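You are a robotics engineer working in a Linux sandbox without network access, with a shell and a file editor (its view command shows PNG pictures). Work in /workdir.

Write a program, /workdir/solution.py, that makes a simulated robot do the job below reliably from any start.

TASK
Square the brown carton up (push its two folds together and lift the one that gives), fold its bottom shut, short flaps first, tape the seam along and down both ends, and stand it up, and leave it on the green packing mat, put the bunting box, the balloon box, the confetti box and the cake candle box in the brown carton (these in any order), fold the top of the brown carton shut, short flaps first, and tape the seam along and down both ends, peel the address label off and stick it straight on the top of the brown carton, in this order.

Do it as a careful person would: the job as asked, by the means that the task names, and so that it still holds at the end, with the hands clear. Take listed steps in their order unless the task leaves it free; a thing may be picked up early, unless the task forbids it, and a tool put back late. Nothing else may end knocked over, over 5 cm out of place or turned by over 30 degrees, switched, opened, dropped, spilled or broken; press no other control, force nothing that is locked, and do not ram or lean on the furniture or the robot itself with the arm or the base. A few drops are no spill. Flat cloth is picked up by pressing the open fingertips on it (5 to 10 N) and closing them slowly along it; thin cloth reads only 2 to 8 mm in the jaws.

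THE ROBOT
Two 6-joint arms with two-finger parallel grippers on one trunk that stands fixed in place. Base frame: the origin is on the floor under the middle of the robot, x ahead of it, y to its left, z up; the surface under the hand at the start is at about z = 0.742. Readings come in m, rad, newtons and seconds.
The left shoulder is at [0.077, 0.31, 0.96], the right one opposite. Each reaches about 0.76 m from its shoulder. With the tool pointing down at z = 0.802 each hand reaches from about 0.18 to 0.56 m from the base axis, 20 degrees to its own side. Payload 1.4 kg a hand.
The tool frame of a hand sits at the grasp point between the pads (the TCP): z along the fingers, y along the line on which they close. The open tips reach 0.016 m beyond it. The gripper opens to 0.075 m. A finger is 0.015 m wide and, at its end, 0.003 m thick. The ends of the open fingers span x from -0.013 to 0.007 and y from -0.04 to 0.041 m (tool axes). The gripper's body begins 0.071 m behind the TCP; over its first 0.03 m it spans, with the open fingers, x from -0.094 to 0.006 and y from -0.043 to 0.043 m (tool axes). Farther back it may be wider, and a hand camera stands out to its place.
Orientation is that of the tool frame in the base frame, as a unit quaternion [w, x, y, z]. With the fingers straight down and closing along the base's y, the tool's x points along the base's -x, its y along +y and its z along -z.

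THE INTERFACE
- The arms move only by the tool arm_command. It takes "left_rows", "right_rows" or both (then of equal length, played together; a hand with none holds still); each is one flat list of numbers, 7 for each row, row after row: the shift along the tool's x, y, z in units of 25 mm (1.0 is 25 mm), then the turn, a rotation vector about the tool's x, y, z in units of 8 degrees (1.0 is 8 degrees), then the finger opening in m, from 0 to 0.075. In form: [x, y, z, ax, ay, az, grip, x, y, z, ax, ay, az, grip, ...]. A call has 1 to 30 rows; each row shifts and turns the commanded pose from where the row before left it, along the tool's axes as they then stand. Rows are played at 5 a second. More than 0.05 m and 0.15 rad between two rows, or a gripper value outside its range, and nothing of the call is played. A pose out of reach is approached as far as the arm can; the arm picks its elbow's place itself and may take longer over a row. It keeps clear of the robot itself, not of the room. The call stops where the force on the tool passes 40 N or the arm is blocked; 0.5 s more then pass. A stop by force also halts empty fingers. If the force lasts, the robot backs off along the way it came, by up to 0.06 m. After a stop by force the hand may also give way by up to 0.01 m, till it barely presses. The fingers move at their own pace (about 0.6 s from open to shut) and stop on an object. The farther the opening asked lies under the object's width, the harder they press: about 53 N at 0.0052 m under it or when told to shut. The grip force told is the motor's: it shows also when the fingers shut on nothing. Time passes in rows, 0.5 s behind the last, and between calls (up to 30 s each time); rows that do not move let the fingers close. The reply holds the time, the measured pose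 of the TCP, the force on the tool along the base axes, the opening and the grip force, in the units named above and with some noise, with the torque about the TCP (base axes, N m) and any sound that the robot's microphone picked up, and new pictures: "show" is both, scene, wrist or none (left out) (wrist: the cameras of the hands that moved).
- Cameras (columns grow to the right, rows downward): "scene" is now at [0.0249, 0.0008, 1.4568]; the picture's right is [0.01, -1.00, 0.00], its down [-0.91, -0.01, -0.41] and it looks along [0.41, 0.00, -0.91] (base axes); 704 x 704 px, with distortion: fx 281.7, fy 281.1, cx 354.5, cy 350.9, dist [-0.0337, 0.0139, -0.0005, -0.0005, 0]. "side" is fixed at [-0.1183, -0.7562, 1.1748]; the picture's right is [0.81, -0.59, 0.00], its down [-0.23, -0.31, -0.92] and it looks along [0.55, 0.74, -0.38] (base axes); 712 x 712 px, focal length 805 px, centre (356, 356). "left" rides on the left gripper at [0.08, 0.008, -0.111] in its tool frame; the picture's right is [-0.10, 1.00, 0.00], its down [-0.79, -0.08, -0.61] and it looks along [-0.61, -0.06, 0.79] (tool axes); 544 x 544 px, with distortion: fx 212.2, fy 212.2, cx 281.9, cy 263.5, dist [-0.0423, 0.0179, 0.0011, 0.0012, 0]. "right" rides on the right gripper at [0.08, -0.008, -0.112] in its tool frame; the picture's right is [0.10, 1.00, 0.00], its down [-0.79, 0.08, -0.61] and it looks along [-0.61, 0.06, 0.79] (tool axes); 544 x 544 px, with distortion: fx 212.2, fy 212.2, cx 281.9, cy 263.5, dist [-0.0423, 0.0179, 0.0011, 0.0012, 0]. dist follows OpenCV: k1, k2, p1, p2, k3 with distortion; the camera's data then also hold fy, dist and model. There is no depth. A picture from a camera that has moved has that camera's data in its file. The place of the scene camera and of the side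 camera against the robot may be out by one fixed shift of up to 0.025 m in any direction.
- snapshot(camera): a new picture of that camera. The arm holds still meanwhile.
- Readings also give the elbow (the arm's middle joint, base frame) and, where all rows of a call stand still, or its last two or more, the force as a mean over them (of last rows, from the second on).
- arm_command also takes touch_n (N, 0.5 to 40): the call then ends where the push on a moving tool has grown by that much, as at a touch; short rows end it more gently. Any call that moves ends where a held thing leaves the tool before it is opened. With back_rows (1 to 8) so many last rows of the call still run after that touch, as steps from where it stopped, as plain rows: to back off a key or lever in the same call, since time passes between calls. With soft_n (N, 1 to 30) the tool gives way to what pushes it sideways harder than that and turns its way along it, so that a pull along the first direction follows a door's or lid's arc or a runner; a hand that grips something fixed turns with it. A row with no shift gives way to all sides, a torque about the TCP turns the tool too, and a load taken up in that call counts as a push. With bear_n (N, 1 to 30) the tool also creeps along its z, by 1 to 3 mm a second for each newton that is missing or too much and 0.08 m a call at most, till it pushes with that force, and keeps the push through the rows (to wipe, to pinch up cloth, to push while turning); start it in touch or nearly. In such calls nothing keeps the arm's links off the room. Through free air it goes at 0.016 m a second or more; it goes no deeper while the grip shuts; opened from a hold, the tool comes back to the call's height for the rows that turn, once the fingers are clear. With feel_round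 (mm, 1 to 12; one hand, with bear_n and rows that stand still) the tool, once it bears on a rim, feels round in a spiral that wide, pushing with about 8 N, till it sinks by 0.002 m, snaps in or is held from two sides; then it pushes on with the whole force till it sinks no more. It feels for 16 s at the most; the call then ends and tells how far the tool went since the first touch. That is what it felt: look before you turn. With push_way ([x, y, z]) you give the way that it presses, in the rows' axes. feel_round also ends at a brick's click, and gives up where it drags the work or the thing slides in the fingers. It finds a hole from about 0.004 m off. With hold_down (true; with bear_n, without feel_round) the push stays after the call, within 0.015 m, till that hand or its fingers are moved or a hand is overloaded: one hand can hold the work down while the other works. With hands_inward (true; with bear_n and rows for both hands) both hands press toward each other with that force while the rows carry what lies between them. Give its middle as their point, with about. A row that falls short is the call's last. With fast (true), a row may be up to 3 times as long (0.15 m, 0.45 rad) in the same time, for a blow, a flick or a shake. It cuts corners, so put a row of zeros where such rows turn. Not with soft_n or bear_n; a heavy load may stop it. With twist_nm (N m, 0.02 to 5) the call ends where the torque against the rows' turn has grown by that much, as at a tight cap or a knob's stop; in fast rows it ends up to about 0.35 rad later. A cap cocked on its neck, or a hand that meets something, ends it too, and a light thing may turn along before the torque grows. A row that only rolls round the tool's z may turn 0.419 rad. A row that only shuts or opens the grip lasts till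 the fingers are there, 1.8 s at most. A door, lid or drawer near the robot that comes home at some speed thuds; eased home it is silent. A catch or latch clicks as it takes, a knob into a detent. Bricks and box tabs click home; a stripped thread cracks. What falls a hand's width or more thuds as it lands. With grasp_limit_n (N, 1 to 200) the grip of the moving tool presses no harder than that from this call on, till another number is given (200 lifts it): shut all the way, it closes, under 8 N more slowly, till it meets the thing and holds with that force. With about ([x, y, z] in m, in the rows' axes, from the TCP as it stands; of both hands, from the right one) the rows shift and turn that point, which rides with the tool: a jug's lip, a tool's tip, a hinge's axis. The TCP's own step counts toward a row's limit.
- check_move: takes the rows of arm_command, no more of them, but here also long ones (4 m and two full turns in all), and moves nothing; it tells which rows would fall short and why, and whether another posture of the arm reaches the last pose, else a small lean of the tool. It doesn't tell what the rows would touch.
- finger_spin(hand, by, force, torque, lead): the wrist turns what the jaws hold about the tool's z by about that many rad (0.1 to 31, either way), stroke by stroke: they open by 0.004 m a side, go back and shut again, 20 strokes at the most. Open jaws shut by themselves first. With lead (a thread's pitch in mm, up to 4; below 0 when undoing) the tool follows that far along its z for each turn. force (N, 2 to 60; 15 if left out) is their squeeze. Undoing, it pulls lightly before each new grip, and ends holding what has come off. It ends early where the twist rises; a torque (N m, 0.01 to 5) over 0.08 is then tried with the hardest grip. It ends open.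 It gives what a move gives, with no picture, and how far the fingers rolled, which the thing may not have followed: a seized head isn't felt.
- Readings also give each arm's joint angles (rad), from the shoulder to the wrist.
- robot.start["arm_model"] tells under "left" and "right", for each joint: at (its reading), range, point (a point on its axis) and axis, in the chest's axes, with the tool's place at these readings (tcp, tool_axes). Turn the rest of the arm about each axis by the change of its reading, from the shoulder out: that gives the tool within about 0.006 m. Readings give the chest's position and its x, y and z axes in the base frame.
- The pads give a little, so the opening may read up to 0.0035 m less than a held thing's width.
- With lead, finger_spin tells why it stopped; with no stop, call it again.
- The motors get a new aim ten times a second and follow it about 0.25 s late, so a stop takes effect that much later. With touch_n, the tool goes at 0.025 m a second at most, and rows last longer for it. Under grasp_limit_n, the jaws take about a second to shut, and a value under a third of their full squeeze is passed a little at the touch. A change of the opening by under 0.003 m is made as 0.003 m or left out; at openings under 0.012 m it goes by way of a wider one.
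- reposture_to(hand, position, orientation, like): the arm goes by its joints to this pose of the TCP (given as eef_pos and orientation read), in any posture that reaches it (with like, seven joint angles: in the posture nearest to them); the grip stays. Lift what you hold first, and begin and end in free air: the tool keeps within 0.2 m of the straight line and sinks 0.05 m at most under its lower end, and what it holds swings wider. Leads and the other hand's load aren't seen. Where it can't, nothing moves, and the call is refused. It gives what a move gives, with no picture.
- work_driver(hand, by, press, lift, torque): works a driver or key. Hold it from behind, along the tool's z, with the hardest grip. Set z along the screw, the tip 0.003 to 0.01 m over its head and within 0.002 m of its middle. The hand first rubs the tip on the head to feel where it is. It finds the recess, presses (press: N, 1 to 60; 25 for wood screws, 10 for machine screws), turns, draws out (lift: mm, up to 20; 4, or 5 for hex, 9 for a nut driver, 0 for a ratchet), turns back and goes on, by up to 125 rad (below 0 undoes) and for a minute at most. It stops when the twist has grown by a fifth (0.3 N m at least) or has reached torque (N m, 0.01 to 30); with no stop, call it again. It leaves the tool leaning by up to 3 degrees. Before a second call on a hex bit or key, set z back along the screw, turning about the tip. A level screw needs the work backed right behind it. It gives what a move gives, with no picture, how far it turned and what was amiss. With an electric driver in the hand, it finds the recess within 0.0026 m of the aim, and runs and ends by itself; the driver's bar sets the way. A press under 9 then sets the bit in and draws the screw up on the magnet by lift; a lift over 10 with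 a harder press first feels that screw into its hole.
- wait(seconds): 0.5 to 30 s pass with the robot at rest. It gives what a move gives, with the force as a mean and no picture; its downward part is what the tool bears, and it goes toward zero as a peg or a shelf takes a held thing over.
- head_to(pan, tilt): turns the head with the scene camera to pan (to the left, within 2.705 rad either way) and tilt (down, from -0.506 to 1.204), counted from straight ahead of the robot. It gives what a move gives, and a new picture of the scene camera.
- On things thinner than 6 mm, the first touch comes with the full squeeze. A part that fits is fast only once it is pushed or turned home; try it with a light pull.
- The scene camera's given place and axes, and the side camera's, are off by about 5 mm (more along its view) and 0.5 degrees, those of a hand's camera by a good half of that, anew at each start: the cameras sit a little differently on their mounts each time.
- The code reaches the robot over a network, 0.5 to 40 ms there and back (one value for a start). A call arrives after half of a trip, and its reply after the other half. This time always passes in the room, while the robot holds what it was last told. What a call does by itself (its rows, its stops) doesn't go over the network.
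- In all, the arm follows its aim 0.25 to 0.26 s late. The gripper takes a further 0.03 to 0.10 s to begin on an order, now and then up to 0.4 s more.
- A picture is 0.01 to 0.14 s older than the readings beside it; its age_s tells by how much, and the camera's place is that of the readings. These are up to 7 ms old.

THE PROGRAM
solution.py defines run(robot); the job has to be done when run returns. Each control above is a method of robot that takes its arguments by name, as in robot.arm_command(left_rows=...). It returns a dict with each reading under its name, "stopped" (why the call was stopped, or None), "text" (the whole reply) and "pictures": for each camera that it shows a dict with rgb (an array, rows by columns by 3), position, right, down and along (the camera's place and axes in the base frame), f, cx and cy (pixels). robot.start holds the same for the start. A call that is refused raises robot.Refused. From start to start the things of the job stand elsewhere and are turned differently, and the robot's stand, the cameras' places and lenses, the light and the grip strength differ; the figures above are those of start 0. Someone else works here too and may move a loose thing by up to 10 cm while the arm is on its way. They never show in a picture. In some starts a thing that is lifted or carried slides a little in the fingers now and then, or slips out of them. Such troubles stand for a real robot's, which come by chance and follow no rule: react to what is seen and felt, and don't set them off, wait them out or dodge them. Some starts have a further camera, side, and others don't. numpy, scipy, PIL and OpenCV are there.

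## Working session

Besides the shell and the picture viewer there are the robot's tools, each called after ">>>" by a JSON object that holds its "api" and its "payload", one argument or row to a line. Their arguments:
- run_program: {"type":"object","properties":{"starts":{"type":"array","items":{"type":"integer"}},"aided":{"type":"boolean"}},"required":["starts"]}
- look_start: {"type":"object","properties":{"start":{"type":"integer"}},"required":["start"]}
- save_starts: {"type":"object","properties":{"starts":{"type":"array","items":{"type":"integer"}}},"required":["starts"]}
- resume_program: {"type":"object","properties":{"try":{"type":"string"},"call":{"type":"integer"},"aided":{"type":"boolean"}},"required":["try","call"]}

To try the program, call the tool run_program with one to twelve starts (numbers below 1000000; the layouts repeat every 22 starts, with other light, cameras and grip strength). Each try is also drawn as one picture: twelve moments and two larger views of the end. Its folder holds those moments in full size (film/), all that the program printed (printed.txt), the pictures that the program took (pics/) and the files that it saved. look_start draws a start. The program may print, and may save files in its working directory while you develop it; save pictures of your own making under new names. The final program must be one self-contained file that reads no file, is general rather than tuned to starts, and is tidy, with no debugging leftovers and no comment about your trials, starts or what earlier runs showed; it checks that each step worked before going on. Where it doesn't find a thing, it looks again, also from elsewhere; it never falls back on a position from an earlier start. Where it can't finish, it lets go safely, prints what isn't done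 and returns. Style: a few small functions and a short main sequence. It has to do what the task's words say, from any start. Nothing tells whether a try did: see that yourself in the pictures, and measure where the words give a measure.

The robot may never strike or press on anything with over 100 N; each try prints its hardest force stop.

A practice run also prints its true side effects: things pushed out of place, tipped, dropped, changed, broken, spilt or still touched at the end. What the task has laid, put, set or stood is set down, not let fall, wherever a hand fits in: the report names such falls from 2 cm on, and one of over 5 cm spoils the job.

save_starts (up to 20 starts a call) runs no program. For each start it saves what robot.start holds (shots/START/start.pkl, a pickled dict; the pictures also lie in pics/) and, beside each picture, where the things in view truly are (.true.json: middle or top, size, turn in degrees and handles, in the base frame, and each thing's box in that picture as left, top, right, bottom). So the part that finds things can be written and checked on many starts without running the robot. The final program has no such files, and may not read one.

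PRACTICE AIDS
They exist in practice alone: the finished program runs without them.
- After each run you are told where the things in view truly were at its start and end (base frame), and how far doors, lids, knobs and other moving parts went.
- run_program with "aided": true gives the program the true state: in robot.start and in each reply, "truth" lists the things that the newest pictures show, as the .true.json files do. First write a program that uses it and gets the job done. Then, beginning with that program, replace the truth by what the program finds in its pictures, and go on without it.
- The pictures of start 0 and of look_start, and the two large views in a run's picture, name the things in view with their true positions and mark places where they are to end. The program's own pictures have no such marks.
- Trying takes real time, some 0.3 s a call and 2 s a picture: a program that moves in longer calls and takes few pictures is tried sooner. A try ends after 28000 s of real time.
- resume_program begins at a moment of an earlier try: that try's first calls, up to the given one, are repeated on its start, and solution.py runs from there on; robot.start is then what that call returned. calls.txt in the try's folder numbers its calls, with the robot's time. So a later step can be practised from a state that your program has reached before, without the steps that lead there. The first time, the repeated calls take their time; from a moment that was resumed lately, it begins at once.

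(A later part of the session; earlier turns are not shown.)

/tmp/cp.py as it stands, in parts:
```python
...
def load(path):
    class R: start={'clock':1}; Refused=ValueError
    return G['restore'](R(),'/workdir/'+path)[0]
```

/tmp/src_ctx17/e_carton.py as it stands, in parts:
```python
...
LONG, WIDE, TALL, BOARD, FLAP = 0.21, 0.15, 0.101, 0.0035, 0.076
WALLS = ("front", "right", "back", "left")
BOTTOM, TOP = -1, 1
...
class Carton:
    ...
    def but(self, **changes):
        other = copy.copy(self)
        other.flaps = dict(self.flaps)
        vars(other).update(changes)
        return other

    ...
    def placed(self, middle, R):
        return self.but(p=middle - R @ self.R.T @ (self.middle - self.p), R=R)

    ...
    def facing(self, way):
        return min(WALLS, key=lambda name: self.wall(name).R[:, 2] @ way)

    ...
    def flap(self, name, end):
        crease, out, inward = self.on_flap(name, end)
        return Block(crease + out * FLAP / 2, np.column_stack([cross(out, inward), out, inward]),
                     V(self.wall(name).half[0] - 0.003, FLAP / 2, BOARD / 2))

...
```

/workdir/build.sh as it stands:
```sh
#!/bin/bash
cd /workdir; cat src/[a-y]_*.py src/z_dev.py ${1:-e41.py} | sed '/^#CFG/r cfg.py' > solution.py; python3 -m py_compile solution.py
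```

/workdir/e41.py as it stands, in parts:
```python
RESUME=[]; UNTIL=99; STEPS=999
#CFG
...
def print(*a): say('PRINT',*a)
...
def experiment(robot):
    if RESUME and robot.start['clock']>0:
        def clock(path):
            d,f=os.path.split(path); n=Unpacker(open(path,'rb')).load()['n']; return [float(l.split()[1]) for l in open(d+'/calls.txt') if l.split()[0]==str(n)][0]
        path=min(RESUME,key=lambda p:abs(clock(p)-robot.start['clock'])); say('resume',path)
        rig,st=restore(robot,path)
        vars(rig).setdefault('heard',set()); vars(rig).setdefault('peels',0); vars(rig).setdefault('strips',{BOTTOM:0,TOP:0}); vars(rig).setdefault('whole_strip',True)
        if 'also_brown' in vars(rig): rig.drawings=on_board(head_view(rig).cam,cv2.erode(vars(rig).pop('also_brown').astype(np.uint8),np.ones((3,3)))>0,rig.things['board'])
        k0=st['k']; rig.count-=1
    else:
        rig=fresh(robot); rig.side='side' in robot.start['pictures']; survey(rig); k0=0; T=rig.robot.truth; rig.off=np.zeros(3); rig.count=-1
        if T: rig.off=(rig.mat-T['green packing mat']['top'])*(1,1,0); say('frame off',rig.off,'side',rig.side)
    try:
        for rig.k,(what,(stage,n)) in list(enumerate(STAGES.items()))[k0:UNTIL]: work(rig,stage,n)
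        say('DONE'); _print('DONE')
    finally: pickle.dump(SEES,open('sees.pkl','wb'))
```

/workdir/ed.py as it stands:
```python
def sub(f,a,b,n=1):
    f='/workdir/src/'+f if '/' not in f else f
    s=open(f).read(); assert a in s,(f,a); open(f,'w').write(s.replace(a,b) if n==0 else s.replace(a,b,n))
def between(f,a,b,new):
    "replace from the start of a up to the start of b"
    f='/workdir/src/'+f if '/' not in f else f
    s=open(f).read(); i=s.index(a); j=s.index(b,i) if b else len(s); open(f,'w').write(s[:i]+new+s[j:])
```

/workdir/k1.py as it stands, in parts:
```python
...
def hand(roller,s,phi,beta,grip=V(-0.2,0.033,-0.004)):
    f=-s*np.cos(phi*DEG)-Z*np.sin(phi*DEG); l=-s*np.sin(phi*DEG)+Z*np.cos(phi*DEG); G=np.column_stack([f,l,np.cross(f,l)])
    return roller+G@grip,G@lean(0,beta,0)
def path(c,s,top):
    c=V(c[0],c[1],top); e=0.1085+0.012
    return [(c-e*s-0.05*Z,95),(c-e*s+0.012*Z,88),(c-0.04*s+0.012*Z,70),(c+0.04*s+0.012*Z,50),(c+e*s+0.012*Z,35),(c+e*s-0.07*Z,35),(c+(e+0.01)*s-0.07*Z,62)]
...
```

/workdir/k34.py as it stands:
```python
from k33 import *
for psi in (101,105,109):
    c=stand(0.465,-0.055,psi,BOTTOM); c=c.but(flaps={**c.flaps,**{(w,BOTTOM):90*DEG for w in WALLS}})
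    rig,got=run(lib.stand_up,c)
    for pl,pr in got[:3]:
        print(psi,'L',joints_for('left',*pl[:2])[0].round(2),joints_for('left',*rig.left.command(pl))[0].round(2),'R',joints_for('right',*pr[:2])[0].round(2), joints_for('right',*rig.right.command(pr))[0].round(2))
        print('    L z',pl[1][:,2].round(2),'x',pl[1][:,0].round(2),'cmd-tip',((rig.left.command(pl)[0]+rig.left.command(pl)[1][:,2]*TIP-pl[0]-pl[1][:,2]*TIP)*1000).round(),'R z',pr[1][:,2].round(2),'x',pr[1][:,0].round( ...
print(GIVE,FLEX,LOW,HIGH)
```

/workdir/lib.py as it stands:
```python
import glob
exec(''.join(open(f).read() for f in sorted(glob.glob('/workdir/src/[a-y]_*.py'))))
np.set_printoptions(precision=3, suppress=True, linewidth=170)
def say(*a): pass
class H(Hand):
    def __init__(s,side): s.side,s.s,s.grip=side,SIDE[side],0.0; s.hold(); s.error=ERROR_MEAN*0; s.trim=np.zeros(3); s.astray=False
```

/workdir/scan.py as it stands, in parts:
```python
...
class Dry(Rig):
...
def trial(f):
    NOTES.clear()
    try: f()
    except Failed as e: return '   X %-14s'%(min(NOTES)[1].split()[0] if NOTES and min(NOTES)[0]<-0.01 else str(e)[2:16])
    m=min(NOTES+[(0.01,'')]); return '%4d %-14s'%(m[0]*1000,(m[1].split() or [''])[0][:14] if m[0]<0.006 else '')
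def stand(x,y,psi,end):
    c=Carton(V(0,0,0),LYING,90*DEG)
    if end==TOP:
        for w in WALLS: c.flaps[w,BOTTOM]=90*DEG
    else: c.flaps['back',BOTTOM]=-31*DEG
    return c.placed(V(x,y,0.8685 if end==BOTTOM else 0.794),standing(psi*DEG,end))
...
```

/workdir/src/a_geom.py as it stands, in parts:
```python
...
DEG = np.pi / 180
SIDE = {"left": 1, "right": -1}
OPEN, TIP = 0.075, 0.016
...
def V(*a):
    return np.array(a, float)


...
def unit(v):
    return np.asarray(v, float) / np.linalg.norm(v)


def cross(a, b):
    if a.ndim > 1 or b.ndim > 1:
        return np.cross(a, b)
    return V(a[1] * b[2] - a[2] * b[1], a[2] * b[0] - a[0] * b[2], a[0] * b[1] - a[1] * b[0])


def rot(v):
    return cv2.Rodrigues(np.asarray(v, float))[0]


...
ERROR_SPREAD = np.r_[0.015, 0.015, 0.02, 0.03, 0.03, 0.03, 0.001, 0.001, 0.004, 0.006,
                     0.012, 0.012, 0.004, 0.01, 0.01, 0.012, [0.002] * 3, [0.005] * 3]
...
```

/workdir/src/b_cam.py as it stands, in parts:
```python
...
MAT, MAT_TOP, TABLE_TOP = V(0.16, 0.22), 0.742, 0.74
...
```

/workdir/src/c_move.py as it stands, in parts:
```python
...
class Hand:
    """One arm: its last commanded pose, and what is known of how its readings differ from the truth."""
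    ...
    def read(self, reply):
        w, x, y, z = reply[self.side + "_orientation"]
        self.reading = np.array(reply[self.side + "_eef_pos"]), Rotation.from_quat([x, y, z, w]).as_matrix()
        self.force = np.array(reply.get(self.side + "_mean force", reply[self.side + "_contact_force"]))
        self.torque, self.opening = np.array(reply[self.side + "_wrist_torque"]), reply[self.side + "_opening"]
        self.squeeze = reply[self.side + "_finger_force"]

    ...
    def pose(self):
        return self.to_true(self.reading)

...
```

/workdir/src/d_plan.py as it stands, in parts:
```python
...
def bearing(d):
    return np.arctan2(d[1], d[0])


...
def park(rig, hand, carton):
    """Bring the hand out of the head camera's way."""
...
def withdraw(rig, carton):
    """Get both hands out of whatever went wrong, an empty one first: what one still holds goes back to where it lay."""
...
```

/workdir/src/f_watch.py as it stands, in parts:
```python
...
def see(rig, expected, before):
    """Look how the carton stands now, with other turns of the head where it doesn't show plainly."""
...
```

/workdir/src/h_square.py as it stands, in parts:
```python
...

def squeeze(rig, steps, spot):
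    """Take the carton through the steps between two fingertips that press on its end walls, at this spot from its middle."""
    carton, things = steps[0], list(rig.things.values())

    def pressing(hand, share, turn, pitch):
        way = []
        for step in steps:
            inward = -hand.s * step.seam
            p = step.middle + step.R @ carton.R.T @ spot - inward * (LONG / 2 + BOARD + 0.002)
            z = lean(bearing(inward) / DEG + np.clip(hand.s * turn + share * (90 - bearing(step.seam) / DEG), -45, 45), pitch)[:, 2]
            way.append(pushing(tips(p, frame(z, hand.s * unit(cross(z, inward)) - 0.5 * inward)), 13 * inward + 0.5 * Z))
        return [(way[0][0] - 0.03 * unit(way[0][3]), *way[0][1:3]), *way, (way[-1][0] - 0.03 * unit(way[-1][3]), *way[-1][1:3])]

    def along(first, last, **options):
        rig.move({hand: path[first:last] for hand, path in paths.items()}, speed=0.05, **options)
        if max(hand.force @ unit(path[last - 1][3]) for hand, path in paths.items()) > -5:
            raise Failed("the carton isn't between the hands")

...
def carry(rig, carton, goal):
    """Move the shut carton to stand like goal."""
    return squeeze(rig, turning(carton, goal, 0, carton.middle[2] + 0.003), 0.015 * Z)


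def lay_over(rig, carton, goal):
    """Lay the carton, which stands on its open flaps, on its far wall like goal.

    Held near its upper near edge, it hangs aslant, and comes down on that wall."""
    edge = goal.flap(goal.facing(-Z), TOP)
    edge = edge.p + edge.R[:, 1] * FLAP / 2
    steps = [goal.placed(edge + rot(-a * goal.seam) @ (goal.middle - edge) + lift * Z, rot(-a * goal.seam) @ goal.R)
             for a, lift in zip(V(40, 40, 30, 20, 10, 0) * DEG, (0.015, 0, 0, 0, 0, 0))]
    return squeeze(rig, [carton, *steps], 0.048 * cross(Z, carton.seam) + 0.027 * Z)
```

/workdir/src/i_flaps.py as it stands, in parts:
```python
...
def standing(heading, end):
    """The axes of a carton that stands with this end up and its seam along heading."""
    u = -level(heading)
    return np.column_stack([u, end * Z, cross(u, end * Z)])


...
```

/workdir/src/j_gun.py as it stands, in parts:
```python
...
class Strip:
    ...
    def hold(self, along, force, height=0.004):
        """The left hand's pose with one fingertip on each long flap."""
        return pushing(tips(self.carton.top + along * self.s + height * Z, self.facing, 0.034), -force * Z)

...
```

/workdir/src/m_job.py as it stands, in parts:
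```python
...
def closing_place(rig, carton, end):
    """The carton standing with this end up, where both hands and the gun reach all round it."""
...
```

```bash
cd /workdir && ls runs/090_start41/pics | grep -E '^(47|48|49)' | tr '\n' ' '; grep -E '^\[4[7-9][0-9]\]' runs/090_start41/log.txt | cut -c1-330; cat src/f_watch.py
```

```text
470_side.json 470_side.png 476_scene.json 476_scene.png 477_side.json 477_side.png 496_scene.json 496_scene.png 497_side.json 497_side.png 498_scene.json 498_scene.png [475] squeezed L [0.393 0.033 0.911] [-5. 12. -0.] R [ 0.463 -0.192  0.905] [  6. -13.   1.] C [0.416, -0.088, 0.87] y-71.0 t90 bB=90 fB=90 lB=90 lwall=87 rB=90 rwall=87
[484] C [0.306, 0.025, 0.868] y-121.0 t90 rB=90 rwall=87
[493] squeezed L [0.374 0.115 0.903] [10. 12. -0.] R [ 0.255 -0.09   0.911] [ -8. -14.   0.] C [0.306, 0.027, 0.87] y-121.0 t90 bB=90 fB=90 fT=2 lB=90 lwall=87 rB=90 rwall=87
[496] hanging L [0.411 0.092 0.963] [ 1. 11. -1.] R [ 0.416 -0.142  0.967] [ -1. -11.  -1.] C [0.39, -0.026, 0.958] y-89.0 t132 bB=90 fB=90 fT=2 lB=90 lwall=87 rB=90 rwall=87
[499] down L [0.529 0.09  0.879] [-1. 11. -1.] R [ 0.532 -0.14   0.883] [ -2. -11.   0.] C [0.518, -0.026, 0.906] y-89.0 t174 bB=90 bT=2 fB=90 fT=1 lwall=87 rB=90 rwall=87


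# ---------------------------------------------------------------- keeping an eye on the table

def head_view(rig):
    cam = Camera(rig.call("snapshot", camera="scene")["pictures"]["scene"])
    return View(cam.moved(rig.head_error, cam.p), np.vstack([hand.body(hand.pose) for hand in rig.hands]))


def other_views(rig):
    """Turn the head to one way after the other, and place each of its pictures by the mat."""
    for pan, tilt in ((0, 1.15), (0, 0.95), (0.3, 1.1), (-0.3, 1.1), (0, 1.1)):
        cam = Camera(rig.call("head_to", pan=pan, tilt=tilt)["pictures"]["scene"])
        if rig.mat is None:
            rig.mat = find_mat(cam)
            if rig.mat is None:
                continue
            calibrate(rig)
        fit = fit_to_mat(cam, rig.mat, cam.p, np.r_[[0.02] * 3, [0.012] * 3], rough=True)
        if fit is not None and rig.drawings is None:
            rig.head_error = fit[0]
        if rig.head_error is not None:
            yield head_view(rig)


def find_thing(view, mat, name):
    if name == "feeder":
        return find_feeder(view, table_zone(view.cam, mat, (-0.15, 0), (0.42, 0.66)))
    zone = table_zone(view.cam, mat)
    return find_gun(view, zone) if name == "gun" else find_block(view, name, BOXES[name], zone)


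def still_there(view, mat, name, thing):
    """How well the picture agrees with the thing lying where it did, from 0 to 1."""
    zone = table_zone(view.cam, thing.p, (-0.2, -0.2), (0.2, 0.2)) & table_zone(view.cam, mat)
    if name == "gun":
        return view.agreement(reds_in(view, zone), [thing.p + points @ thing.R.T for points in GUN_PARTS[:2]])
    mask = view.patch("dark" if name == "feeder" else name, zone)
    return 0.0 if mask is None else view.agreement(mask, [thing.points(CORNERS)])


def reach_for(rig, hand, name, pose, blocks):
    """Bring the hand over the pose in which it is to grip this thing, and tell how far aside its camera sees the thing."""
    rig.travel(hand, raised(pose, 0.06), blocks)
    rig.settle({hand: raised(pose, 0.045)}, within=0.002)
    view, thing = View(rig.look(hand)), rig.things[name]
    shifts = np.arange(-0.012, 0.0121, 0.002)[:, None] * thing.R[:, 1]
    shares = [still_there(view, rig.mat, name, Block(thing.p + shift, thing.R, thing.half)) for shift in shifts]
    wrist_log(rig, hand, name, shares)  # DEV
    if max(shares) < 0.5:
        raise Failed(f"the {name} has moved")
    return shifts[np.argmax(shares)]


def find_flat_carton(view, mat):
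    flat, votes = Carton(V(0, 0, MAT_TOP + BOARD), LYING), view.votes(view.coloured("carton"))
    mask = view.patch("carton", table_zone(view.cam, mat, (-0.3, -0.3), (0.25, 0.3)))
    if mask is None:
        return None
    return flat.placed(*best_place(view, mask, flat.middle[2], lambda p, R: view.match(votes, flat.placed(p, R).blocks()),
                                   np.arange(-150, 30, 10)))


def outline(cam, carton, rim):
    """The pixels that the carton covers, and so many more round it."""
    hull = cv2.convexHull(cam.pixel(np.vstack([block.points(CORNERS) for block in carton.blocks()])).astype(np.int32))
    return cv2.dilate(cv2.fillConvexPoly(np.zeros(cam.image.shape[:2], np.uint8), hull, 1), np.ones((2 * rim + 1,) * 2)) > 0


def on_board(cam, mask, board):
    rays = cam.ray(np.argwhere(mask)[:, ::-1] * 1.0) if mask.any() else np.zeros((0, 3))
    return cam.p + rays * (((board.points(-X) - cam.p) @ board.R[:, 0]) / (rays @ board.R[:, 0]))[:, None]


def survey(rig):
    """Find the mat, measure the hands and the head against it, and find the things."""
    rig.swing({hand: parked(hand) for hand in rig.hands})
    for view in other_views(rig):
        found = {name: find_thing(view, rig.mat, name) for name in [*BOXES, "gun", "feeder"] if name not in rig.things}
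        rig.things.update({name: thing for name, thing in found.items() if thing}, board=find_board(view, rig.mat))
        rig.carton = find_flat_carton(view, rig.mat)
        if rig.carton and all(found.values()):
            drawn = view.coloured("carton") & ~outline(view.cam, rig.carton, 3) & table_zone(view.cam, rig.mat, (0.16, -0.42), (1.2, 0.5))
            rig.drawings, rig.gun_home = on_board(view.cam, drawn, rig.things["board"]), rig.things["gun"]
            return
    raise Failed("not all things were found")


def carton_votes(rig, view):
    """For each pixel, 1 where it shows the carton, -1 where it doesn't, and 0 where it can't tell."""
    unknown = (view.dark | np.any([view.coloured(name) for name in BOXES], 0)).astype(np.uint8)
    if rig.carton.shut(TOP):
        cv2.fillConvexPoly(unknown, cv2.convexHull(view.cam.pixel(label_spot(rig.carton).points(CORNERS * 1.2)).astype(np.int32)), 1)
    other = np.zeros_like(unknown)
    columns, rows = view.cam.pixel(rig.drawings).round().astype(int).clip(0, V(*other.shape[::-1]).astype(int) - 1).T
    other[rows, columns] = 1
    if "gun" in rig.things:
        roll = view.cam.pixel(rig.things["gun"].p + GUN_PARTS[2] * 1.1 @ rig.things["gun"].R.T)
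        cv2.fillConvexPoly(other, cv2.convexHull(roll.astype(np.int32)), 1)
    return view.votes(view.coloured("carton"), unknown > 0) * (cv2.dilate(other, np.ones((3, 3))) == 0)


def misfit(view, votes, carton):
    """The pixels that speak against the carton standing so, as a share of those that it covers."""
    solids = [block.points(CORNERS) for block in carton.blocks()]
    brown, other = (cv2.erode((votes * sign > 0).astype(np.float32), np.ones((3, 3))) for sign in (1, -1))
    brown *= outline(view.cam, carton, 25)
    return (view.cover(other, solids) + brown.sum() - view.cover(brown, solids)) / max(view.cover(abs(votes), solids), 1)


def confirm(rig, carton):
    """Make sure that the carton still stands where it was seen."""
    view = head_view(rig)
    wrong = misfit(view, carton_votes(rig, view), carton)
    say('   confirm %.3f' % wrong)  # DEV
    if wrong > 0.09:
        raise Failed("the carton has moved")


def shows_tape(view, carton):
    """Whether a strip of stronger colour runs along the whole seam."""
    seam = carton.top + np.linspace(-0.09, 0.09, 10)[:, None, None] * carton.seam
    spots = seam + V(-0.01, 0.01, -0.06, 0.06)[:, None] * cross(Z, carton.seam)
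    strength = sample(view.strength, view.cam.pixel(spots))
    say('   tape', strength.T[:, ::3].ravel().round(2))  # DEV
    return (strength[:, :2].mean(1) > np.median(strength[:, 2:]) + 0.1).mean() > 0.85


def label_spot(carton):
    """The label as it is to lie: on the near half of the top, along the seam."""
    return Block(carton.top + 0.033 * cross(Z, carton.seam), rot(bearing(carton.seam) * Z), V(*LABEL / 2, 0.0002))


def shows_label(view, label):
    """Whether it is mostly white there, but for the end that may stand out over an edge."""
    uv = view.cam.pixel(label.points(np.array(list(product(np.linspace(-0.3, 0.8, 12), np.linspace(-0.8, 0.8, 9), [0])))))
    white = (sample(view.strength, uv) < 0.17) & (sample(view.light, uv) > 0.65)
    say('   label share %.2f' % white.mean())  # DEV
    return white.mean() > 0.6


def follow_things(rig, view):
    """Find again those things on the table that no longer lie where they did, unless an arm hides them."""
    for name in [*BOXES, "gun", "feeder"]:
        if name in rig.things and view.cover((~view.bare).astype(np.float32), [rig.things[name].points(CORNERS)]) > 60:
            continue
        if name not in rig.stowed and (name not in rig.things or still_there(view, rig.mat, name, rig.things[name]) < 0.72):
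            thing = find_thing(view, rig.mat, name)
            say('   refind', name, name in rig.things and (still_there(view, rig.mat, name, rig.things[name]), rig.things[name].p), thing and (still_there(view, rig.mat, name, thing), thing.p))  # DEV
            if thing and still_there(view, rig.mat, name, thing) > 0.6:
                rig.things[name] = thing


def tipped(carton):
    """The carton as it would lie or stand if it had tipped over toward the robot or away from it."""
    for angle in (np.pi / 2, -np.pi / 2):
        fallen = carton.placed(carton.middle, rot(carton.seam * angle) @ carton.R)
        lowest = min(block.points(CORNERS)[:, 2].min() for block in fallen.blocks())
        yield fallen.but(p=fallen.p + (MAT_TOP - lowest) * Z)


def anywhere(view, votes, guess):
    """Of all turns of the guess, each moved onto the largest brown patch, the one that fits best."""
    mask = view.patch("carton", (votes > 0) & table_zone(view.cam, guess.middle, (-0.3, -0.35), (0.3, 0.35)))
    if mask is None:
        return guess

    def moved(turn):
        carton = guess.placed(guess.middle, rot(turn * Z) @ guess.R)
        here, there = (view.cam.on_level(np.argwhere(part).mean(0)[::-1], guess.middle[2]) for part in (outline(view.cam, carton, 0), mask))
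        return carton.but(p=carton.p + there - here)

    return max(map(moved, np.arange(-84, 85, 6) * DEG), key=lambda carton: view.match(votes, carton.blocks()))


def best_fit(view, votes, expected, before):
    """The carton that the picture shows: as expected, as before, tipped over, or any of these elsewhere."""
    fits = [fit_carton(view, votes, expected)]
    if misfit(view, votes, fits[0][0]) > 0.02 or not fits[0][0].like(expected, 0.03, 8 * DEG):
        guesses = [expected] + [before] * (not (before.like(expected, 0.01) and abs(before.skew - expected.skew) < 0.2))
        if expected.skew > 60 * DEG and abs(before.R[2] @ expected.R[2]) > 0.5:
            guesses += tipped(before)
        fits += [fit_carton(view, votes, start) for start in guesses[1:] + [anywhere(view, votes, guess) for guess in guesses]]
    return max(fits, key=lambda fit: fit[1])[0]


def see(rig, expected, before):
    """Look how the carton stands now, with other turns of the head where it doesn't show plainly."""
    for view in joined([head_view(rig)], other_views(rig)):
        follow_things(rig, view)
        votes = carton_votes(rig, view)
        rig.carton = best_fit(view, votes, expected, before)
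        seen_log(rig, view, votes, expected, before, rig.carton)  # DEV
        if misfit(view, votes, rig.carton) < 0.06:
            return rig.carton
        expected, before = rig.carton, expected
    raise Failed("the carton doesn't show as it should")
```

```bash
cd /workdir && python3 - <<'E'
import json,glob
for s in range(22):
    f=glob.glob(f'shots/{s}/pics/*scene.true.json') or glob.glob(f'shots/{s}/*scene*.true.json')
    T={t['name']:t for t in json.load(open(f[0]))} if isinstance(json.load(open(f[0])),list) else None
    print(s,[s+22,s+44],T['green packing mat']['top'],bool(glob.glob(f'shots/{s}/pics/*side.png')),end=' | ')
    if s%2: print()
E
for s in 46 47 48 49 50 51 52 53 54 55 56 57; do echo -n "$s: "; ls runs/102_start$s/pics | grep -c side; done | tr '\n' ' '; sed -n 1,200p src/f_see.py | grep -n "def fit_carton" -A45
```

```text
46: 2 47: 2 48: 2 49: 2 50: 2 51: 2 52: 2 53: 2 54: 2 55: 2 56: 2 57: 2 Traceback (most recent call last):
  File "<stdin>", line 5, in <module>
TypeError: 'NoneType' object is not subscriptable
```

```bash
cd /workdir && python3 - <<'E'
import json,glob
for s in range(22):
    f=glob.glob(f'shots/{s}/pics/*scene.true.json')
    d=json.load(open(f[0])); d=d if isinstance(d,list) else [v for v in d.values() if isinstance(v,list)][0]
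    T={t['name']:t for t in d}
    print(s,[s+22,s+44],T['green packing mat']['top'],end=' | ')
    if s%2: print()
E
grep -n "def fit_carton" -B12 -A40 src/f_see.py src/f_watch.py | cut -d- -f3- | head -90
```

```text
0 [22, 44] [0.435, -0.05, 0.742] | 1 [23, 45] [0.485, 0.0, 0.742] | 
2 [24, 46] [0.485, 0.0, 0.742] | 3 [25, 47] [0.435, 0.1, 0.742] | 
4 [26, 48] [0.585, 0.1, 0.742] | 5 [27, 49] [0.435, 0.0, 0.742] | 
6 [28, 50] [0.485, -0.05, 0.742] | 7 [29, 51] [0.435, 0.05, 0.742] | 
8 [30, 52] [0.535, 0.05, 0.742] | 9 [31, 53] [0.535, -0.05, 0.742] | 
10 [32, 54] [0.535, -0.05, 0.742] | 11 [33, 55] [0.535, 0.05, 0.742] | 
12 [34, 56] [0.485, 0.1, 0.742] | 13 [35, 57] [0.485, 0.1, 0.742] | 
14 [36, 58] [0.485, 0.05, 0.742] | 15 [37, 59] [0.485, 0.05, 0.742] | 
16 [38, 60] [0.485, -0.1, 0.742] | 17 [39, 61] [0.485, 0.1, 0.742] | 
18 [40, 62] [0.435, 0.0, 0.742] | 19 [41, 63] [0.435, -0.05, 0.742] | 
20 [42, 64] [0.485, 0.0, 0.742] | 21 [43, 65] [0.485, 0.05, 0.742] | 
        across = view.cam.p[1] + rays[:, 1] * ((foot - view.cam.p) @ R[:, 0]) / (rays @ R[:, 0])
        foot[1], width = np.percentile(across, (1, 99)).mean(), 0.22
    return Block(foot + R @ V(0.01, 0, 0.15), R, V(0.01, width, 0.15))


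def loose_flaps(carton):
    """The flaps whose angle a picture has to tell."""
    if abs(carton.R[2, 1]) < 0.5:
        return [(carton.facing(Z), TOP if carton.rigid else BOTTOM)]
    return [] if carton.shut(carton.upper) else [(wall, carton.upper) for wall in WALLS]


src/f_see.py:216:def fit_carton(view, votes, guess):
    """The carton near guess that fits the picture best, and its score."""
    flaps, near, skewing = loose_flaps(guess), (guess.near, guess.upper), not guess.rigid
    trust = np.r_[0.14, [0.2] * len(flaps)]

    def varied(x):
        bent = {key: min(guess.flaps[key] + angle, (77 if key[0] in ("front", "back") else 91) * DEG) for key, angle in zip(flaps, x[4:])}
        carton = guess.but(skew=max(guess.skew + x[3] * skewing, 2 * DEG), flaps={**guess.flaps, **bent})
        return carton.placed(V(*(guess.middle[:2] + x[:2]), carton.middle[2]), rot(x[2] * Z) @ guess.R)

    def score(x):
        carton = varied(x)
        flutes = view.fluting(carton.flap(*near)) if len(flaps) > 1 else 0
        return view.match(votes, carton.blocks()) + 18 * flutes - 20 * np.log1p(np.square(x[3:] / trust)).sum()

    x = search(score, np.r_[0.009, 0.009, 0.05, trust], 14, 40)
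    for n, key in enumerate(flaps):
        swung = [np.where(np.arange(len(x)) == 4 + n, angle - guess.flaps[key], x) for angle in np.arange(-40, 91, 3) * DEG]
        x = max([x, *swung], key=score)
    x = x + search(lambda step: score(x + step), np.r_[0.003, 0.003, 0.02, trust / 2.5], 16, 40)
    return varied(x), score(x)
```

```bash
cd /workdir && python3 - <<'E'
from ed import *
sub('src/h_square.py','def squeeze(rig, steps, spot):','def squeeze(rig, steps, spot, force):')
sub('src/h_square.py','13 * inward + 0.5 * Z','force * inward + 0.5 * Z')
sub('src/h_square.py','paths.items()) > -5:','paths.items()) > -4:')
sub('src/h_square.py','+ 0.003), 0.015 * Z)','+ 0.003), 0.015 * Z, 13 if rig.stowed else 9)')
sub('src/h_square.py','+ 0.027 * Z)','+ 0.027 * Z, 9)')
E
python3 - <<'E'
s=open('/workdir/e41.py').read()
s=s.replace("""        say('DONE'); _print('DONE')""","""        trials(rig); say('DONE'); _print('DONE')""").replace("UNTIL=99","UNTIL=3")
s+='''
def hang_steps(carton,goal,angles,lifts):
    edge = goal.flap(goal.facing(-Z), TOP); edge = edge.p + edge.R[:, 1] * FLAP / 2
    return [goal.placed(edge + rot(-a*DEG * goal.seam) @ (goal.middle - edge) + lift * Z, rot(-a*DEG * goal.seam) @ goal.R) for a, lift in zip(angles,lifts)]
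def trial_steps(rig,carton):
    middle = V(*closing_place(rig, carton, BOTTOM).middle[:2] + (0.042, 0.03), MAT_TOP + WIDE / 2 + BOARD)
    goal=carton.placed(middle, rot(np.pi / 2 * Y) @ standing(90 * DEG, BOTTOM)); far=goal.but(p=goal.p+0.11*X)
    return [carton,*hang_steps(carton,goal,[40],[0.015]),*hang_steps(carton,far,[40,40,55,70,80,90],[0.015,0,0,0,0,0.001])]
VARIANTS=[(13,108),(9,108),(17,108),(9,90),(13,90)]
def trials(rig):
    global TELL
    TELL=False; k=int(rig.robot.start['left_eef_pos'][0]*1e4)
    for rep in range(9):
        F,psi=VARIANTS[0] if rep==0 else VARIANTS[(k+rep)%5]
        try:
            c=rig.carton
            if abs(c.R[2,1])<0.5: say('TRIAL lying'); return
            if rep:
                g=closing_place(rig,c,BOTTOM); g=g.placed(g.middle+(psi==90)*0.03*Y,rot((psi-105)*DEG*Z)@g.R)
                e=carry(rig,c,g)
                for h in rig.hands: park(rig,h,e)
                c=see(rig,e,c)
        except Failed as t:
            say('TRIAL carry failed',t); withdraw(rig,rig.carton); see(rig,rig.carton,rig.carton); continue
        n=rig.robot.n
        try:
            e=squeeze(rig,trial_steps(rig,c),0.048*cross(Z,c.seam)+0.027*Z,F); say('TRIAL',F,psi,'ok',n,c.middle,'%.0f'%(bearing(c.seam)/DEG))
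        except Failed as t:
            say('TRIAL',F,psi,'FAILED',n,c.middle,'%.0f'%(bearing(c.seam)/DEG),'at',rig.robot.n,t); tell(rig,'lost',('side','scene') if rig.side else ('scene',)); e=c; withdraw(rig,c)
        for h in rig.hands: park(rig,h,e)
        see(rig,e,c)
_tell=tell
def tell(rig,tag='',cams=None,*a,**k):
    if tag=='hanging' and not cams: cams=('side',) if rig.side else ('scene',)
    return _tell(rig,tag,cams,*a,**k)
'''
open('/workdir/e44.py','w').write(s)
E
cat src/[a-y]_*.py > lib.py; head -5 lib.py; cat > k35.py <<'E'
from scan import *
src=open('e44.py').read(); exec(src[src.index('def hang_steps'):src.index('VARIANTS=')],lib.__dict__)
for mx in (0.435,0.485):
  for psi in (90,108):
    for F in (9,13,17):
        c=stand(0.465,-0.055+0.03*(psi==90),psi,BOTTOM); c=c.but(flaps={**c.flaps,**{(w,BOTTOM):90*DEG for w in WALLS}})
        rig=Dry((mx,0,0.742)); rig.carton=c; rig.stowed={}; lib.confirm=lambda *a:0; st=lib.trial_steps(rig,c)
        print(psi,F,trial(lambda:lib.squeeze(rig,st,0.048*cross(Z,c.seam)+0.027*Z,F)),st[-1].middle.round(3),st[-1].R[2].round(2),c.R[2].round(2))
E
python3 k35.py; cat clean.sh; head -12 k18.py
```

```text
"""Square a flat carton up, tape its bottom, fill it with four boxes, tape its top and label it.

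The printed mat serves to measure the errors of the cameras and the arms. After that the job goes stage by stage:
the head camera tells how the carton stands, the one step that is due is made, and the next look tells whether it worked.
The stages and the main sequence are at the end of the file.
#!/bin/bash
cd /workdir; cat src/[a-y]_*.py | grep -v '# DEV$' > solution.py; python3 -m py_compile solution.py
from scan import *
import pickle,sys,traceback,time
from multiprocessing import Pool
LAY=pickle.load(open('LAY.pkl','rb')); lib.head_view=lambda r:0; lib.shows_tape=lambda *a:True; lib.shows_label=lambda v,l:(l.p[2]>0.83)==lib.LAB[0]; lib.LAB=[0]; _pe=lib.peel; lib.peel=lambda *a:(_pe(*a),lib.LAB.__setitem__(0,1)); lib.see=lambda rig,c,*a,**k:c; lib.confirm=lambda *a:0; lib.check_grip=lambda *a:0; lib.reach_for=lambda rig,h,n,p,b:(rig.travel(h,raised(p,0.06),b),np.zeros(3))[1]
Dry.routes='-r' in sys.argv
_sd=lib.set_down
def sd(rig,h,p,b): rig.last=p; _sd(rig,h,p,b)
lib.set_down=sd
def one(i):
    lib.LAB[0]=0; d=LAY[i]; rig=Dry(d['mat']); rig.things={k:(lib.Feeder if k=="feeder" else Block)(*b) if k!="gun" else lib.Gun(*b[:2]) for k,b in d['things'].items()}; rig.gun_home=rig.things['gun']; rig.stowed={}; rig.troubled=rig.peels=0; c=Carton(*d['carton']); out=[]; t0=time.time()
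    for what,(st,n) in lib.STAGES.items():
        NOTES.clear(); k=0Traceback (most recent call last):
  File "/workdir/k35.py", line 7, in <module>
    rig=Dry((mx,0,0.742)); rig.carton=c; rig.stowed={}; lib.confirm=lambda *a:0; st=lib.trial_steps(rig,c)
  File "/workdir/scan.py", line 13, in __init__
    s.left,s.right=s.hands=[H('left'),H('right')]; s.mat=V(*mat); s.things={}; s.heard=set(); s.strips={BOTTOM:3,TOP:3}; s.whole_strip=True
                            ^
NameError: name 'H' is not defined
```

```bash
cd /workdir && ls __pycache__ | head -30; head -c 1500 lib0.py; echo; grep -n "class H" *.py; sed -n 40,70p scan.py
```

```text
solution.cpython-313.pyc
import numpy as np, cv2, pickle
from scipy.spatial.transform import Rotation as Rot
np.set_printoptions(precision=4,suppress=True,linewidth=160)
deg=np.pi/180
def rv(v): return Rot.from_rotvec(np.asarray(v,float)).as_matrix()
def vec(R): return Rot.from_matrix(R).as_rotvec()
def Rx(a): return rv([a,0,0])
def Ry(a): return rv([0,a,0])
def Rz(a): return rv([0,0,a])
def V(*a): return np.array(a,float)
def unit(v): v=np.asarray(v,float); return v/np.linalg.norm(v)
DOWN=np.diag([-1.,1,-1])
def frame(z,x):
    z=unit(z); x=np.asarray(x,float); x=unit(x-z*(x@z)); return np.column_stack([x,np.cross(z,x),z])
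SIDE={'left':1,'right':-1}
LO=V(-2.583,-1.536,0.035,-1.536,0.035,-2.059); HI=V(3.019,2.059,3.054,1.536,3.107,2.059)
def ik(h,p,R):
    """joints in a common sign convention: yaw, shoulder, elbow, wrist pitch, wrist yaw, roll; margin"""
    W=p-0.1662*R[:,2]-0.044*R[:,0]-V(0.06,0.3*SIDE[h],0.96)
    q1=np.arctan2(W[1],W[0]); A=Rz(q1).T@R
    a=np.arcsin(np.clip(A[1,2],-1,1)); pit=np.arctan2(-A[2,2],A[0,2])
    B=(Ry(pit)@Rz(a)).T@A
    roll=np.arctan2(B[2,1],B[1,1])
    r=np.hypot(W[0],W[1])-0.02-0.074*np.cos(pit); z=W[2]+0.074*np.sin(pit)
    l1,l2=0.264,np.hypot(0.245,0.06); d=np.hypot(r,z)
    c=np.clip((l1*l1+d*d-l2*l2)/(2*l1*d),-1,1); q2=np.arctan2(r,z)-np.arccos(c)
    ex,ez=r-l1*np.sin(q2),z-l1*np.cos(q2)
    fore=np.arctan2(-ez,ex)+np.arctan2(0.06,0.245)
    q3=fore-q2+np.pi/2; q4=pit-fore
    q=V(q1,q2,q3,q4,a+np.pi/2,roll)
    m=min((q-LO)[1:].min(),(HI-q)[1:].min(),(0.51
lib.py:301:class Hand:
solution.py:301:class Hand:
        for w in WALLS: c.flaps[w,BOTTOM]=90*DEG
    else: c.flaps['back',BOTTOM]=-31*DEG
    return c.placed(V(x,y,0.8685 if end==BOTTOM else 0.794),standing(psi*DEG,end))
def table(title,f,xs,ys):
    from multiprocessing import Pool
    global _f; _f=f
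    with Pool(os.cpu_count()) as p: r=p.map(_one,[(x,y) for x in xs for y in ys])
    print('##',title,' y=',ys)
    for n,x in enumerate(xs): print('%.3f'%x,*r[n*len(ys):(n+1)*len(ys)])
import os
def _one(a): return trial(lambda:_f(*a))
```

```bash
cd /workdir && cat > lib.py <<'E'
"dev: the sources as a module"
import glob as _glob
for _f in sorted(_glob.glob('/workdir/src/[a-y]_*.py')): exec(compile(open(_f).read(),_f,'exec'))
np.set_printoptions(precision=3,suppress=True,linewidth=170)
def say(*a): pass
def tell(*a,**k): pass
def wrist_log(*a): pass
def seen_log(*a): pass
def step_log(*a): pass
def gun_log(*a): pass
import traceback
def H(side):
    h=Hand.__new__(Hand); h.side,h.s=side,SIDE[side]; h.grip,h.trim,h.astray=OPEN,np.zeros(3),False; h.hold()
    h.error,h.doubt=np.zeros(22),np.diag(ERROR_SPREAD**2); h.force=h.torque=np.zeros(3); h.squeeze=20; h.opening=0.0
    return h
E
python3 k35.py && python3 k34.py | head -3
```

```text
90 9   10                [ 0.414 -0.025  0.871] [ 0. -1.  0.] [-0. -1.  0.]
90 13   10                [ 0.414 -0.025  0.871] [ 0. -1.  0.] [-0. -1.  0.]
90 17   10                [ 0.414 -0.025  0.871] [ 0. -1.  0.] [-0. -1.  0.]
108 9   10                [ 0.414 -0.025  0.871] [ 0. -1.  0.] [-0. -1. -0.]
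108 13   10                [ 0.414 -0.025  0.871] [ 0. -1.  0.] [-0. -1. -0.]
108 17   10                [ 0.414 -0.025  0.871] [ 0. -1.  0.] [-0. -1. -0.]
90 9   10                [ 0.414 -0.025  0.871] [ 0. -1.  0.] [-0. -1.  0.]
90 13   10                [ 0.414 -0.025  0.871] [ 0. -1.  0.] [-0. -1.  0.]
90 17   10                [ 0.414 -0.025  0.871] [ 0. -1.  0.] [-0. -1.  0.]
108 9   10                [ 0.414 -0.025  0.871] [ 0. -1.  0.] [-0. -1. -0.]
108 13   10                [ 0.414 -0.025  0.871] [ 0. -1.  0.] [-0. -1. -0.]
108 17   10                [ 0.414 -0.025  0.871] [ 0. -1.  0.] [-0. -1. -0.]
101 L [-0.41  0.14  2.46 -0.52  1.04 -0.27] [-0.42  0.14  2.45 -0.59  0.99 -0.29] R [-0.06  0.44  1.87  0.56  2.69 -0.73] [-0.05  0.44  1.87  0.6   2.77 -0.71]
    L z [ 0.49 -0.76 -0.42] x [-0.63  0.02 -0.78] cmd-tip [  0. -14.  19.] R z [ 0.17  0.89 -0.42] x [-0.58 -0.26 -0.78] [-12.  14.  12.]
101 L [-0.21  0.1   2.16  0.    0.72  0.02] [-0.22  0.1   2.16 -0.03  0.65 -0.  ] R [ 0.05  0.09  2.15  0.17  2.53 -0.19] [ 0.07  0.09  2.14  0.16  2.61 -0.17]
```

```bash
cd /workdir && python3 - <<'E'
from ed import *
sub('src/h_square.py','''        if max(hand.force @ unit(path[last - 1][3]) for hand, path in paths.items()) > -4:
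''','''        left, right = (hand.pose[0] + TIP * hand.pose[1][:, 2] for hand in rig.hands)
        if np.linalg.norm(left - right) < LONG - 0.009:
''')
E
./build.sh e44.py
```

```text
(no output)
```

>>> {"api": "run_program", "payload": {
  "starts": [46,50,56,41,36,37,45,47,35,22,39,42],
  "aided": true
}}

```text
start 46: the program ran to its end; ended at 1167 s after 572 calls; force stops 0; side effects: none; picture: runs/103_start46/film.png
truly, at the start (base frame, m): brown carton middle [0.521, 0.045, 0.744], turned -110.0 degrees; green packing mat top [0.485, 0.0, 0.742], turned -90.0 degrees; bunting box middle [0.385, 0.276, 0.755], turned -79.0 degrees; brown carton inside top [0.48, 0.061, 0.82], turned -110.0 degrees; balloon box middle [0.341, -0.3, 0.758], turned 180.0 degrees; confetti box middle [0.34, -0.44, 0.757], turned 169.0 degrees; cake candle box middle [0.539, 0.306, 0.751], turned 71.0 degrees; address label middle [0.678, 0.318, 0.816], turned -56.0 degrees; brown carton left bottom flap middle [0.452, 0.103, 0.75], turned to 0.0 degrees (shut 90.0, open 0.0); brown carton back bottom flap middle [0.386, -0.064, 0.753], turned to 0.0 degrees (shut 90.0, open 0.0); brown carton right bottom flap middle [0.379, -0.094, 0.746], turned to -0.0 degrees (shut 90.0, open 0.0); brown carton front bottom flap middle [0.438, 0.076, 0.744], turned to 0.0 degrees (shut 90.0, open 0.0); brown carton left wall middle [0.532, 0.073, 0.75], turned to 2.0 degrees (shut 90.0, open 0.0); brown carton back wall middle [0.469, -0.095, 0.753], turned to 178.0 degrees (shut 90.0, open 0.0); brown carton left top flap middle [0.612, 0.044, 0.75], turned to 0.0 degrees (shut 90.0, open 0.0); brown carton back top flap middle [0.553, -0.126, 0.753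], turned to 0.0 degrees (shut 90.0, open 0.0)
truly, at the end (base frame, m): brown carton middle [0.334, -0.026, 0.868], turned -90.0 degrees; green packing mat top [0.485, 0.0, 0.742], turned -90.0 degrees; bunting box middle [0.395, 0.3, 0.755], turned -90.0 degrees; brown carton inside top [0.411, -0.025, 0.913], turned -90.0 degrees; balloon box middle [0.35, -0.548, 0.758], turned -90.0 degrees; confetti box middle [0.34, -0.44, 0.757], turned 169.0 degrees; cake candle box middle [0.539, 0.306, 0.751], turned 71.0 degrees; address label middle [0.678, 0.318, 0.816], turned -56.0 degrees; red tape gun middle [0.489, -0.428, 0.769], turned -84.0 degrees; brown carton right wall middle [0.412, -0.136, 0.868], turned to 87.4 degrees (shut 90.0, open 0.0)
truly, parts that move: brown carton left bottom flap turns from 90 (shut) to 0 (open) degrees: 0 at the start, 0 to 131.8 on the way, 89.7 at the end; brown carton back bottom flap turns from 90 (shut) to 0 (open) degrees: 0 at the start, -67 to 90.3 on the way, 89.9 at the end; brown carton right bottom flap turns from 90 (shut) to 0 (open) degrees: -0 at the start, -0 to 127.8 on the way, 89.7 at the end; brown carton front bottom flap turns from 90 (shut) to 0 (open) degrees: 0 at the start, -1.5 to 90.3 on the way, 89.9 at the end; brown carton left wall turns from 90 (shut) to 0 (open) degrees: 2 at the start, 2 to 87.6 on the way, 87.4 at the end; brown carton back wall turns from 90 (shut) to 0 (open) degrees: 178 at the start, 45 to 178 on the way, 92.6 at the end; brown carton left top flap turns from 90 (shut) to 0 (open) degrees: 0 at the start, -0.1 to 0 on the way, -0.1 at the end; brown carton back top flap turns from 90 (shut) to 0 (open) degrees: 0 at the start, 0 to 2 on the way, 1.3 at the end
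DONE

start 50: the program ran to its end; ended at 1378 s after 675 calls; force stops 0; side effects: none; picture: runs/103_start50/film.png
truly, at the start (base frame, m): brown carton middle [0.409, -0.059, 0.744], turned -82.0 degrees; green packing mat top [0.485, -0.05, 0.742], turned -90.0 degrees; bunting box middle [0.441, 0.351, 0.755], turned -131.0 degrees; brown carton inside top [0.365, -0.065, 0.82], turned -82.0 degrees; balloon box middle [0.422, -0.376, 0.758], turned -89.0 degrees; confetti box middle [0.402, -0.509, 0.757], turned 64.0 degrees; cake candle box middle [0.455, 0.225, 0.751], turned 33.0 degrees; address label middle [0.56, 0.289, 0.816], turned -100.0 degrees; brown carton front bottom flap middle [0.321, -0.07, 0.744], turned to 0.0 degrees (shut 90.0, open 0.0); brown carton back bottom flap middle [0.341, -0.219, 0.753], turned to 0.0 degrees (shut 90.0, open 0.0); brown carton left bottom flap middle [0.321, -0.04, 0.75], turned to 0.0 degrees (shut 90.0, open 0.0); brown carton back wall middle [0.429, -0.207, 0.753], turned to 178.0 degrees (shut 90.0, open 0.0); brown carton left wall middle [0.405, -0.029, 0.75], turned to 2.0 degrees (shut 90.0, open 0.0); brown carton front top flap middle [0.497, -0.047, 0.744], turned to 0.0 degrees (shut 90.0, open 0.0); brown carton left top flap middle [0.489, -0.018, 0.75], turned to 0.0 degrees (shut 90.0, open 0.0); brown carton back top flap middle [0.517, -0.196, 0.753], turned to 0.0 degrees (shut 90.0, open 0.0)
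truly, at the end (base frame, m): brown carton middle [0.311, 0.034, 0.868], turned -123.0 degrees; green packing mat top [0.485, -0.05, 0.742], turned -90.0 degrees; bunting box middle [0.441, 0.351, 0.755], turned -131.0 degrees; brown carton inside top [0.375, -0.008, 0.913], turned -123.0 degrees; balloon box middle [0.373, -0.475, 0.758], turned -90.0 degrees; confetti box middle [0.376, -0.572, 0.757], turned 92.0 degrees; cake candle box middle [0.473, 0.449, 0.751], turned 45.0 degrees; address label middle [0.557, 0.29, 0.815], turned -99.0 degrees; red tape gun middle [0.479, -0.422, 0.769], turned -84.0 degrees; brown carton right wall middle [0.316, -0.1, 0.868], turned to 87.4 degrees (shut 90.0, open 0.0)
truly, parts that move: brown carton front bottom flap turns from 90 (shut) to 0 (open) degrees: 0 at the start, -3.5 to 90.3 on the way, 89.9 at the end; brown carton back bottom flap turns from 90 (shut) to 0 (open) degrees: 0 at the start, -73.7 to 90.3 on the way, 89.9 at the end; brown carton left bottom flap turns from 90 (shut) to 0 (open) degrees: 0 at the start, -0.6 to 134 on the way, 89.7 at the end; brown carton back wall turns from 90 (shut) to 0 (open) degrees: 178 at the start, 45 to 178 on the way, 92.6 at the end; brown carton left wall turns from 90 (shut) to 0 (open) degrees: 2 at the start, 2 to 120.3 on the way, 87.4 at the end; brown carton front top flap turns from 90 (shut) to 0 (open) degrees: 0 at the start, -2.4 to 3.7 on the way, 0.2 at the end; brown carton left top flap turns from 90 (shut) to 0 (open) degrees: 0 at the start, -0.1 to 0 on the way, -0 at the end; brown carton back top flap turns from 90 (shut) to 0 (open) degrees: 0 at the start, -0.6 to 2.4 on the way, -0.6 at the end
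DONE

start 56: the program ran to its end; ended at 1266 s after 632 calls; force stops 0; side effects: none; picture: runs/103_start56/film.png
truly, at the start (base frame, m): brown carton middle [0.529, 0.132, 0.744], turned -104.0 degrees; green packing mat top [0.485, 0.1, 0.742], turned -90.0 degrees; bunting box middle [0.491, 0.475, 0.755], turned 9.0 degrees; brown carton inside top [0.485, 0.143, 0.82], turned -104.0 degrees; balloon box middle [0.378, -0.156, 0.758], turned -94.0 degrees; confetti box middle [0.353, -0.267, 0.757], turned 5.0 degrees; cake candle box middle [0.363, 0.473, 0.751], turned -39.0 degrees; address label middle [0.596, 0.434, 0.816], turned -94.0 degrees; brown carton back bottom flap middle [0.406, 0.008, 0.753], turned to 0.0 degrees (shut 90.0, open 0.0); brown carton right bottom flap middle [0.403, -0.022, 0.746], turned to -0.0 degrees (shut 90.0, open 0.0); brown carton back wall middle [0.492, -0.013, 0.753], turned to 178.0 degrees (shut 90.0, open 0.0); brown carton front bottom flap middle [0.442, 0.154, 0.744], turned to 0.0 degrees (shut 90.0, open 0.0); brown carton left bottom flap middle [0.453, 0.182, 0.75], turned to 0.0 degrees (shut 90.0, open 0.0); brown carton back top flap middle [0.579, -0.034, 0.753], turned to 0.0 degrees (shut 90.0, open 0.0); brown carton left wall middle [0.536, 0.162, 0.75], turned to 2.0 degrees (shut 90.0, open 0.0); brown carton front top flap middle [0.615, 0.111, 0.744], turned to 0.0 degrees (shut 90.0, open 0.0)
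truly, at the end (base frame, m): brown carton middle [0.338, -0.028, 0.868], turned -88.0 degrees; green packing mat top [0.485, 0.1, 0.742], turned -90.0 degrees; bunting box middle [0.473, 0.524, 0.755], turned 1.0 degrees; brown carton inside top [0.414, -0.025, 0.913], turned -88.0 degrees; balloon box middle [0.373, -0.401, 0.758], turned -91.0 degrees; confetti box middle [0.351, -0.301, 0.757], turned 89.0 degrees; cake candle box middle [0.363, 0.473, 0.751], turned -39.0 degrees; address label middle [0.596, 0.434, 0.816], turned -94.0 degrees; red tape gun middle [0.48, -0.426, 0.769], turned -84.0 degrees; brown carton right wall middle [0.419, -0.135, 0.868], turned to 87.4 degrees (shut 90.0, open 0.0)
truly, parts that move: brown carton back bottom flap turns from 90 (shut) to 0 (open) degrees: 0 at the start, -68.1 to 90.3 on the way, 89.9 at the end; brown carton right bottom flap turns from 90 (shut) to 0 (open) degrees: -0 at the start, -0 to 122.4 on the way, 89.7 at the end; brown carton back wall turns from 90 (shut) to 0 (open) degrees: 178 at the start, 45 to 178 on the way, 92.6 at the end; brown carton front bottom flap turns from 90 (shut) to 0 (open) degrees: 0 at the start, -2.7 to 90.3 on the way, 89.9 at the end; brown carton left bottom flap turns from 90 (shut) to 0 (open) degrees: 0 at the start, 0 to 130.6 on the way, 89.7 at the end; brown carton back top flap turns from 90 (shut) to 0 (open) degrees: 0 at the start, -0.1 to 2.4 on the way, 1.1 at the end; brown carton left wall turns from 90 (shut) to 0 (open) degrees: 2 at the start, 2 to 87.7 on the way, 87.4 at the end; brown carton front top flap turns from 90 (shut) to 0 (open) degrees: 0 at the start, -3.2 to 3.3 on the way, 1 at the end
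DONE

start 41: the program ran to its end; ended at 1137 s after 558 calls; force stops 0; side effects: none; picture: runs/103_start41/film.png
truly, at the start (base frame, m): brown carton middle [0.428, -0.014, 0.744], turned -46.0 degrees; green packing mat top [0.435, -0.05, 0.742], turned -90.0 degrees; bunting box middle [0.416, 0.255, 0.755], turned 160.0 degrees; brown carton inside top [0.396, -0.045, 0.82], turned -46.0 degrees; balloon box middle [0.318, -0.299, 0.759], turned 32.0 degrees; confetti box middle [0.347, -0.484, 0.757], turned 10.0 degrees; cake candle box middle [0.31, 0.316, 0.751], turned -127.0 degrees; address label middle [0.581, 0.296, 0.816], turned -109.0 degrees; brown carton left bottom flap middle [0.346, -0.051, 0.75], turned to 0.0 degrees (shut 90.0, open 0.0); brown carton front bottom flap middle [0.364, -0.076, 0.744], turned to 0.0 degrees (shut 90.0, open 0.0); brown carton left top flap middle [0.469, 0.066, 0.75], turned to 0.0 degrees (shut 90.0, open 0.0); brown carton back bottom flap middle [0.467, -0.184, 0.753], turned to 0.0 degrees (shut 90.0, open 0.0); brown carton left wall middle [0.407, 0.008, 0.75], turned to 2.0 degrees (shut 90.0, open 0.0); brown carton front top flap middle [0.492, 0.047, 0.744], turned to 0.0 degrees (shut 90.0, open 0.0); brown carton back wall middle [0.532, -0.123, 0.753], turned to 178.0 degrees (shut 90.0, open 0.0); label feeder middle [0.606, 0.287, 0.777], turned -109.0 degrees
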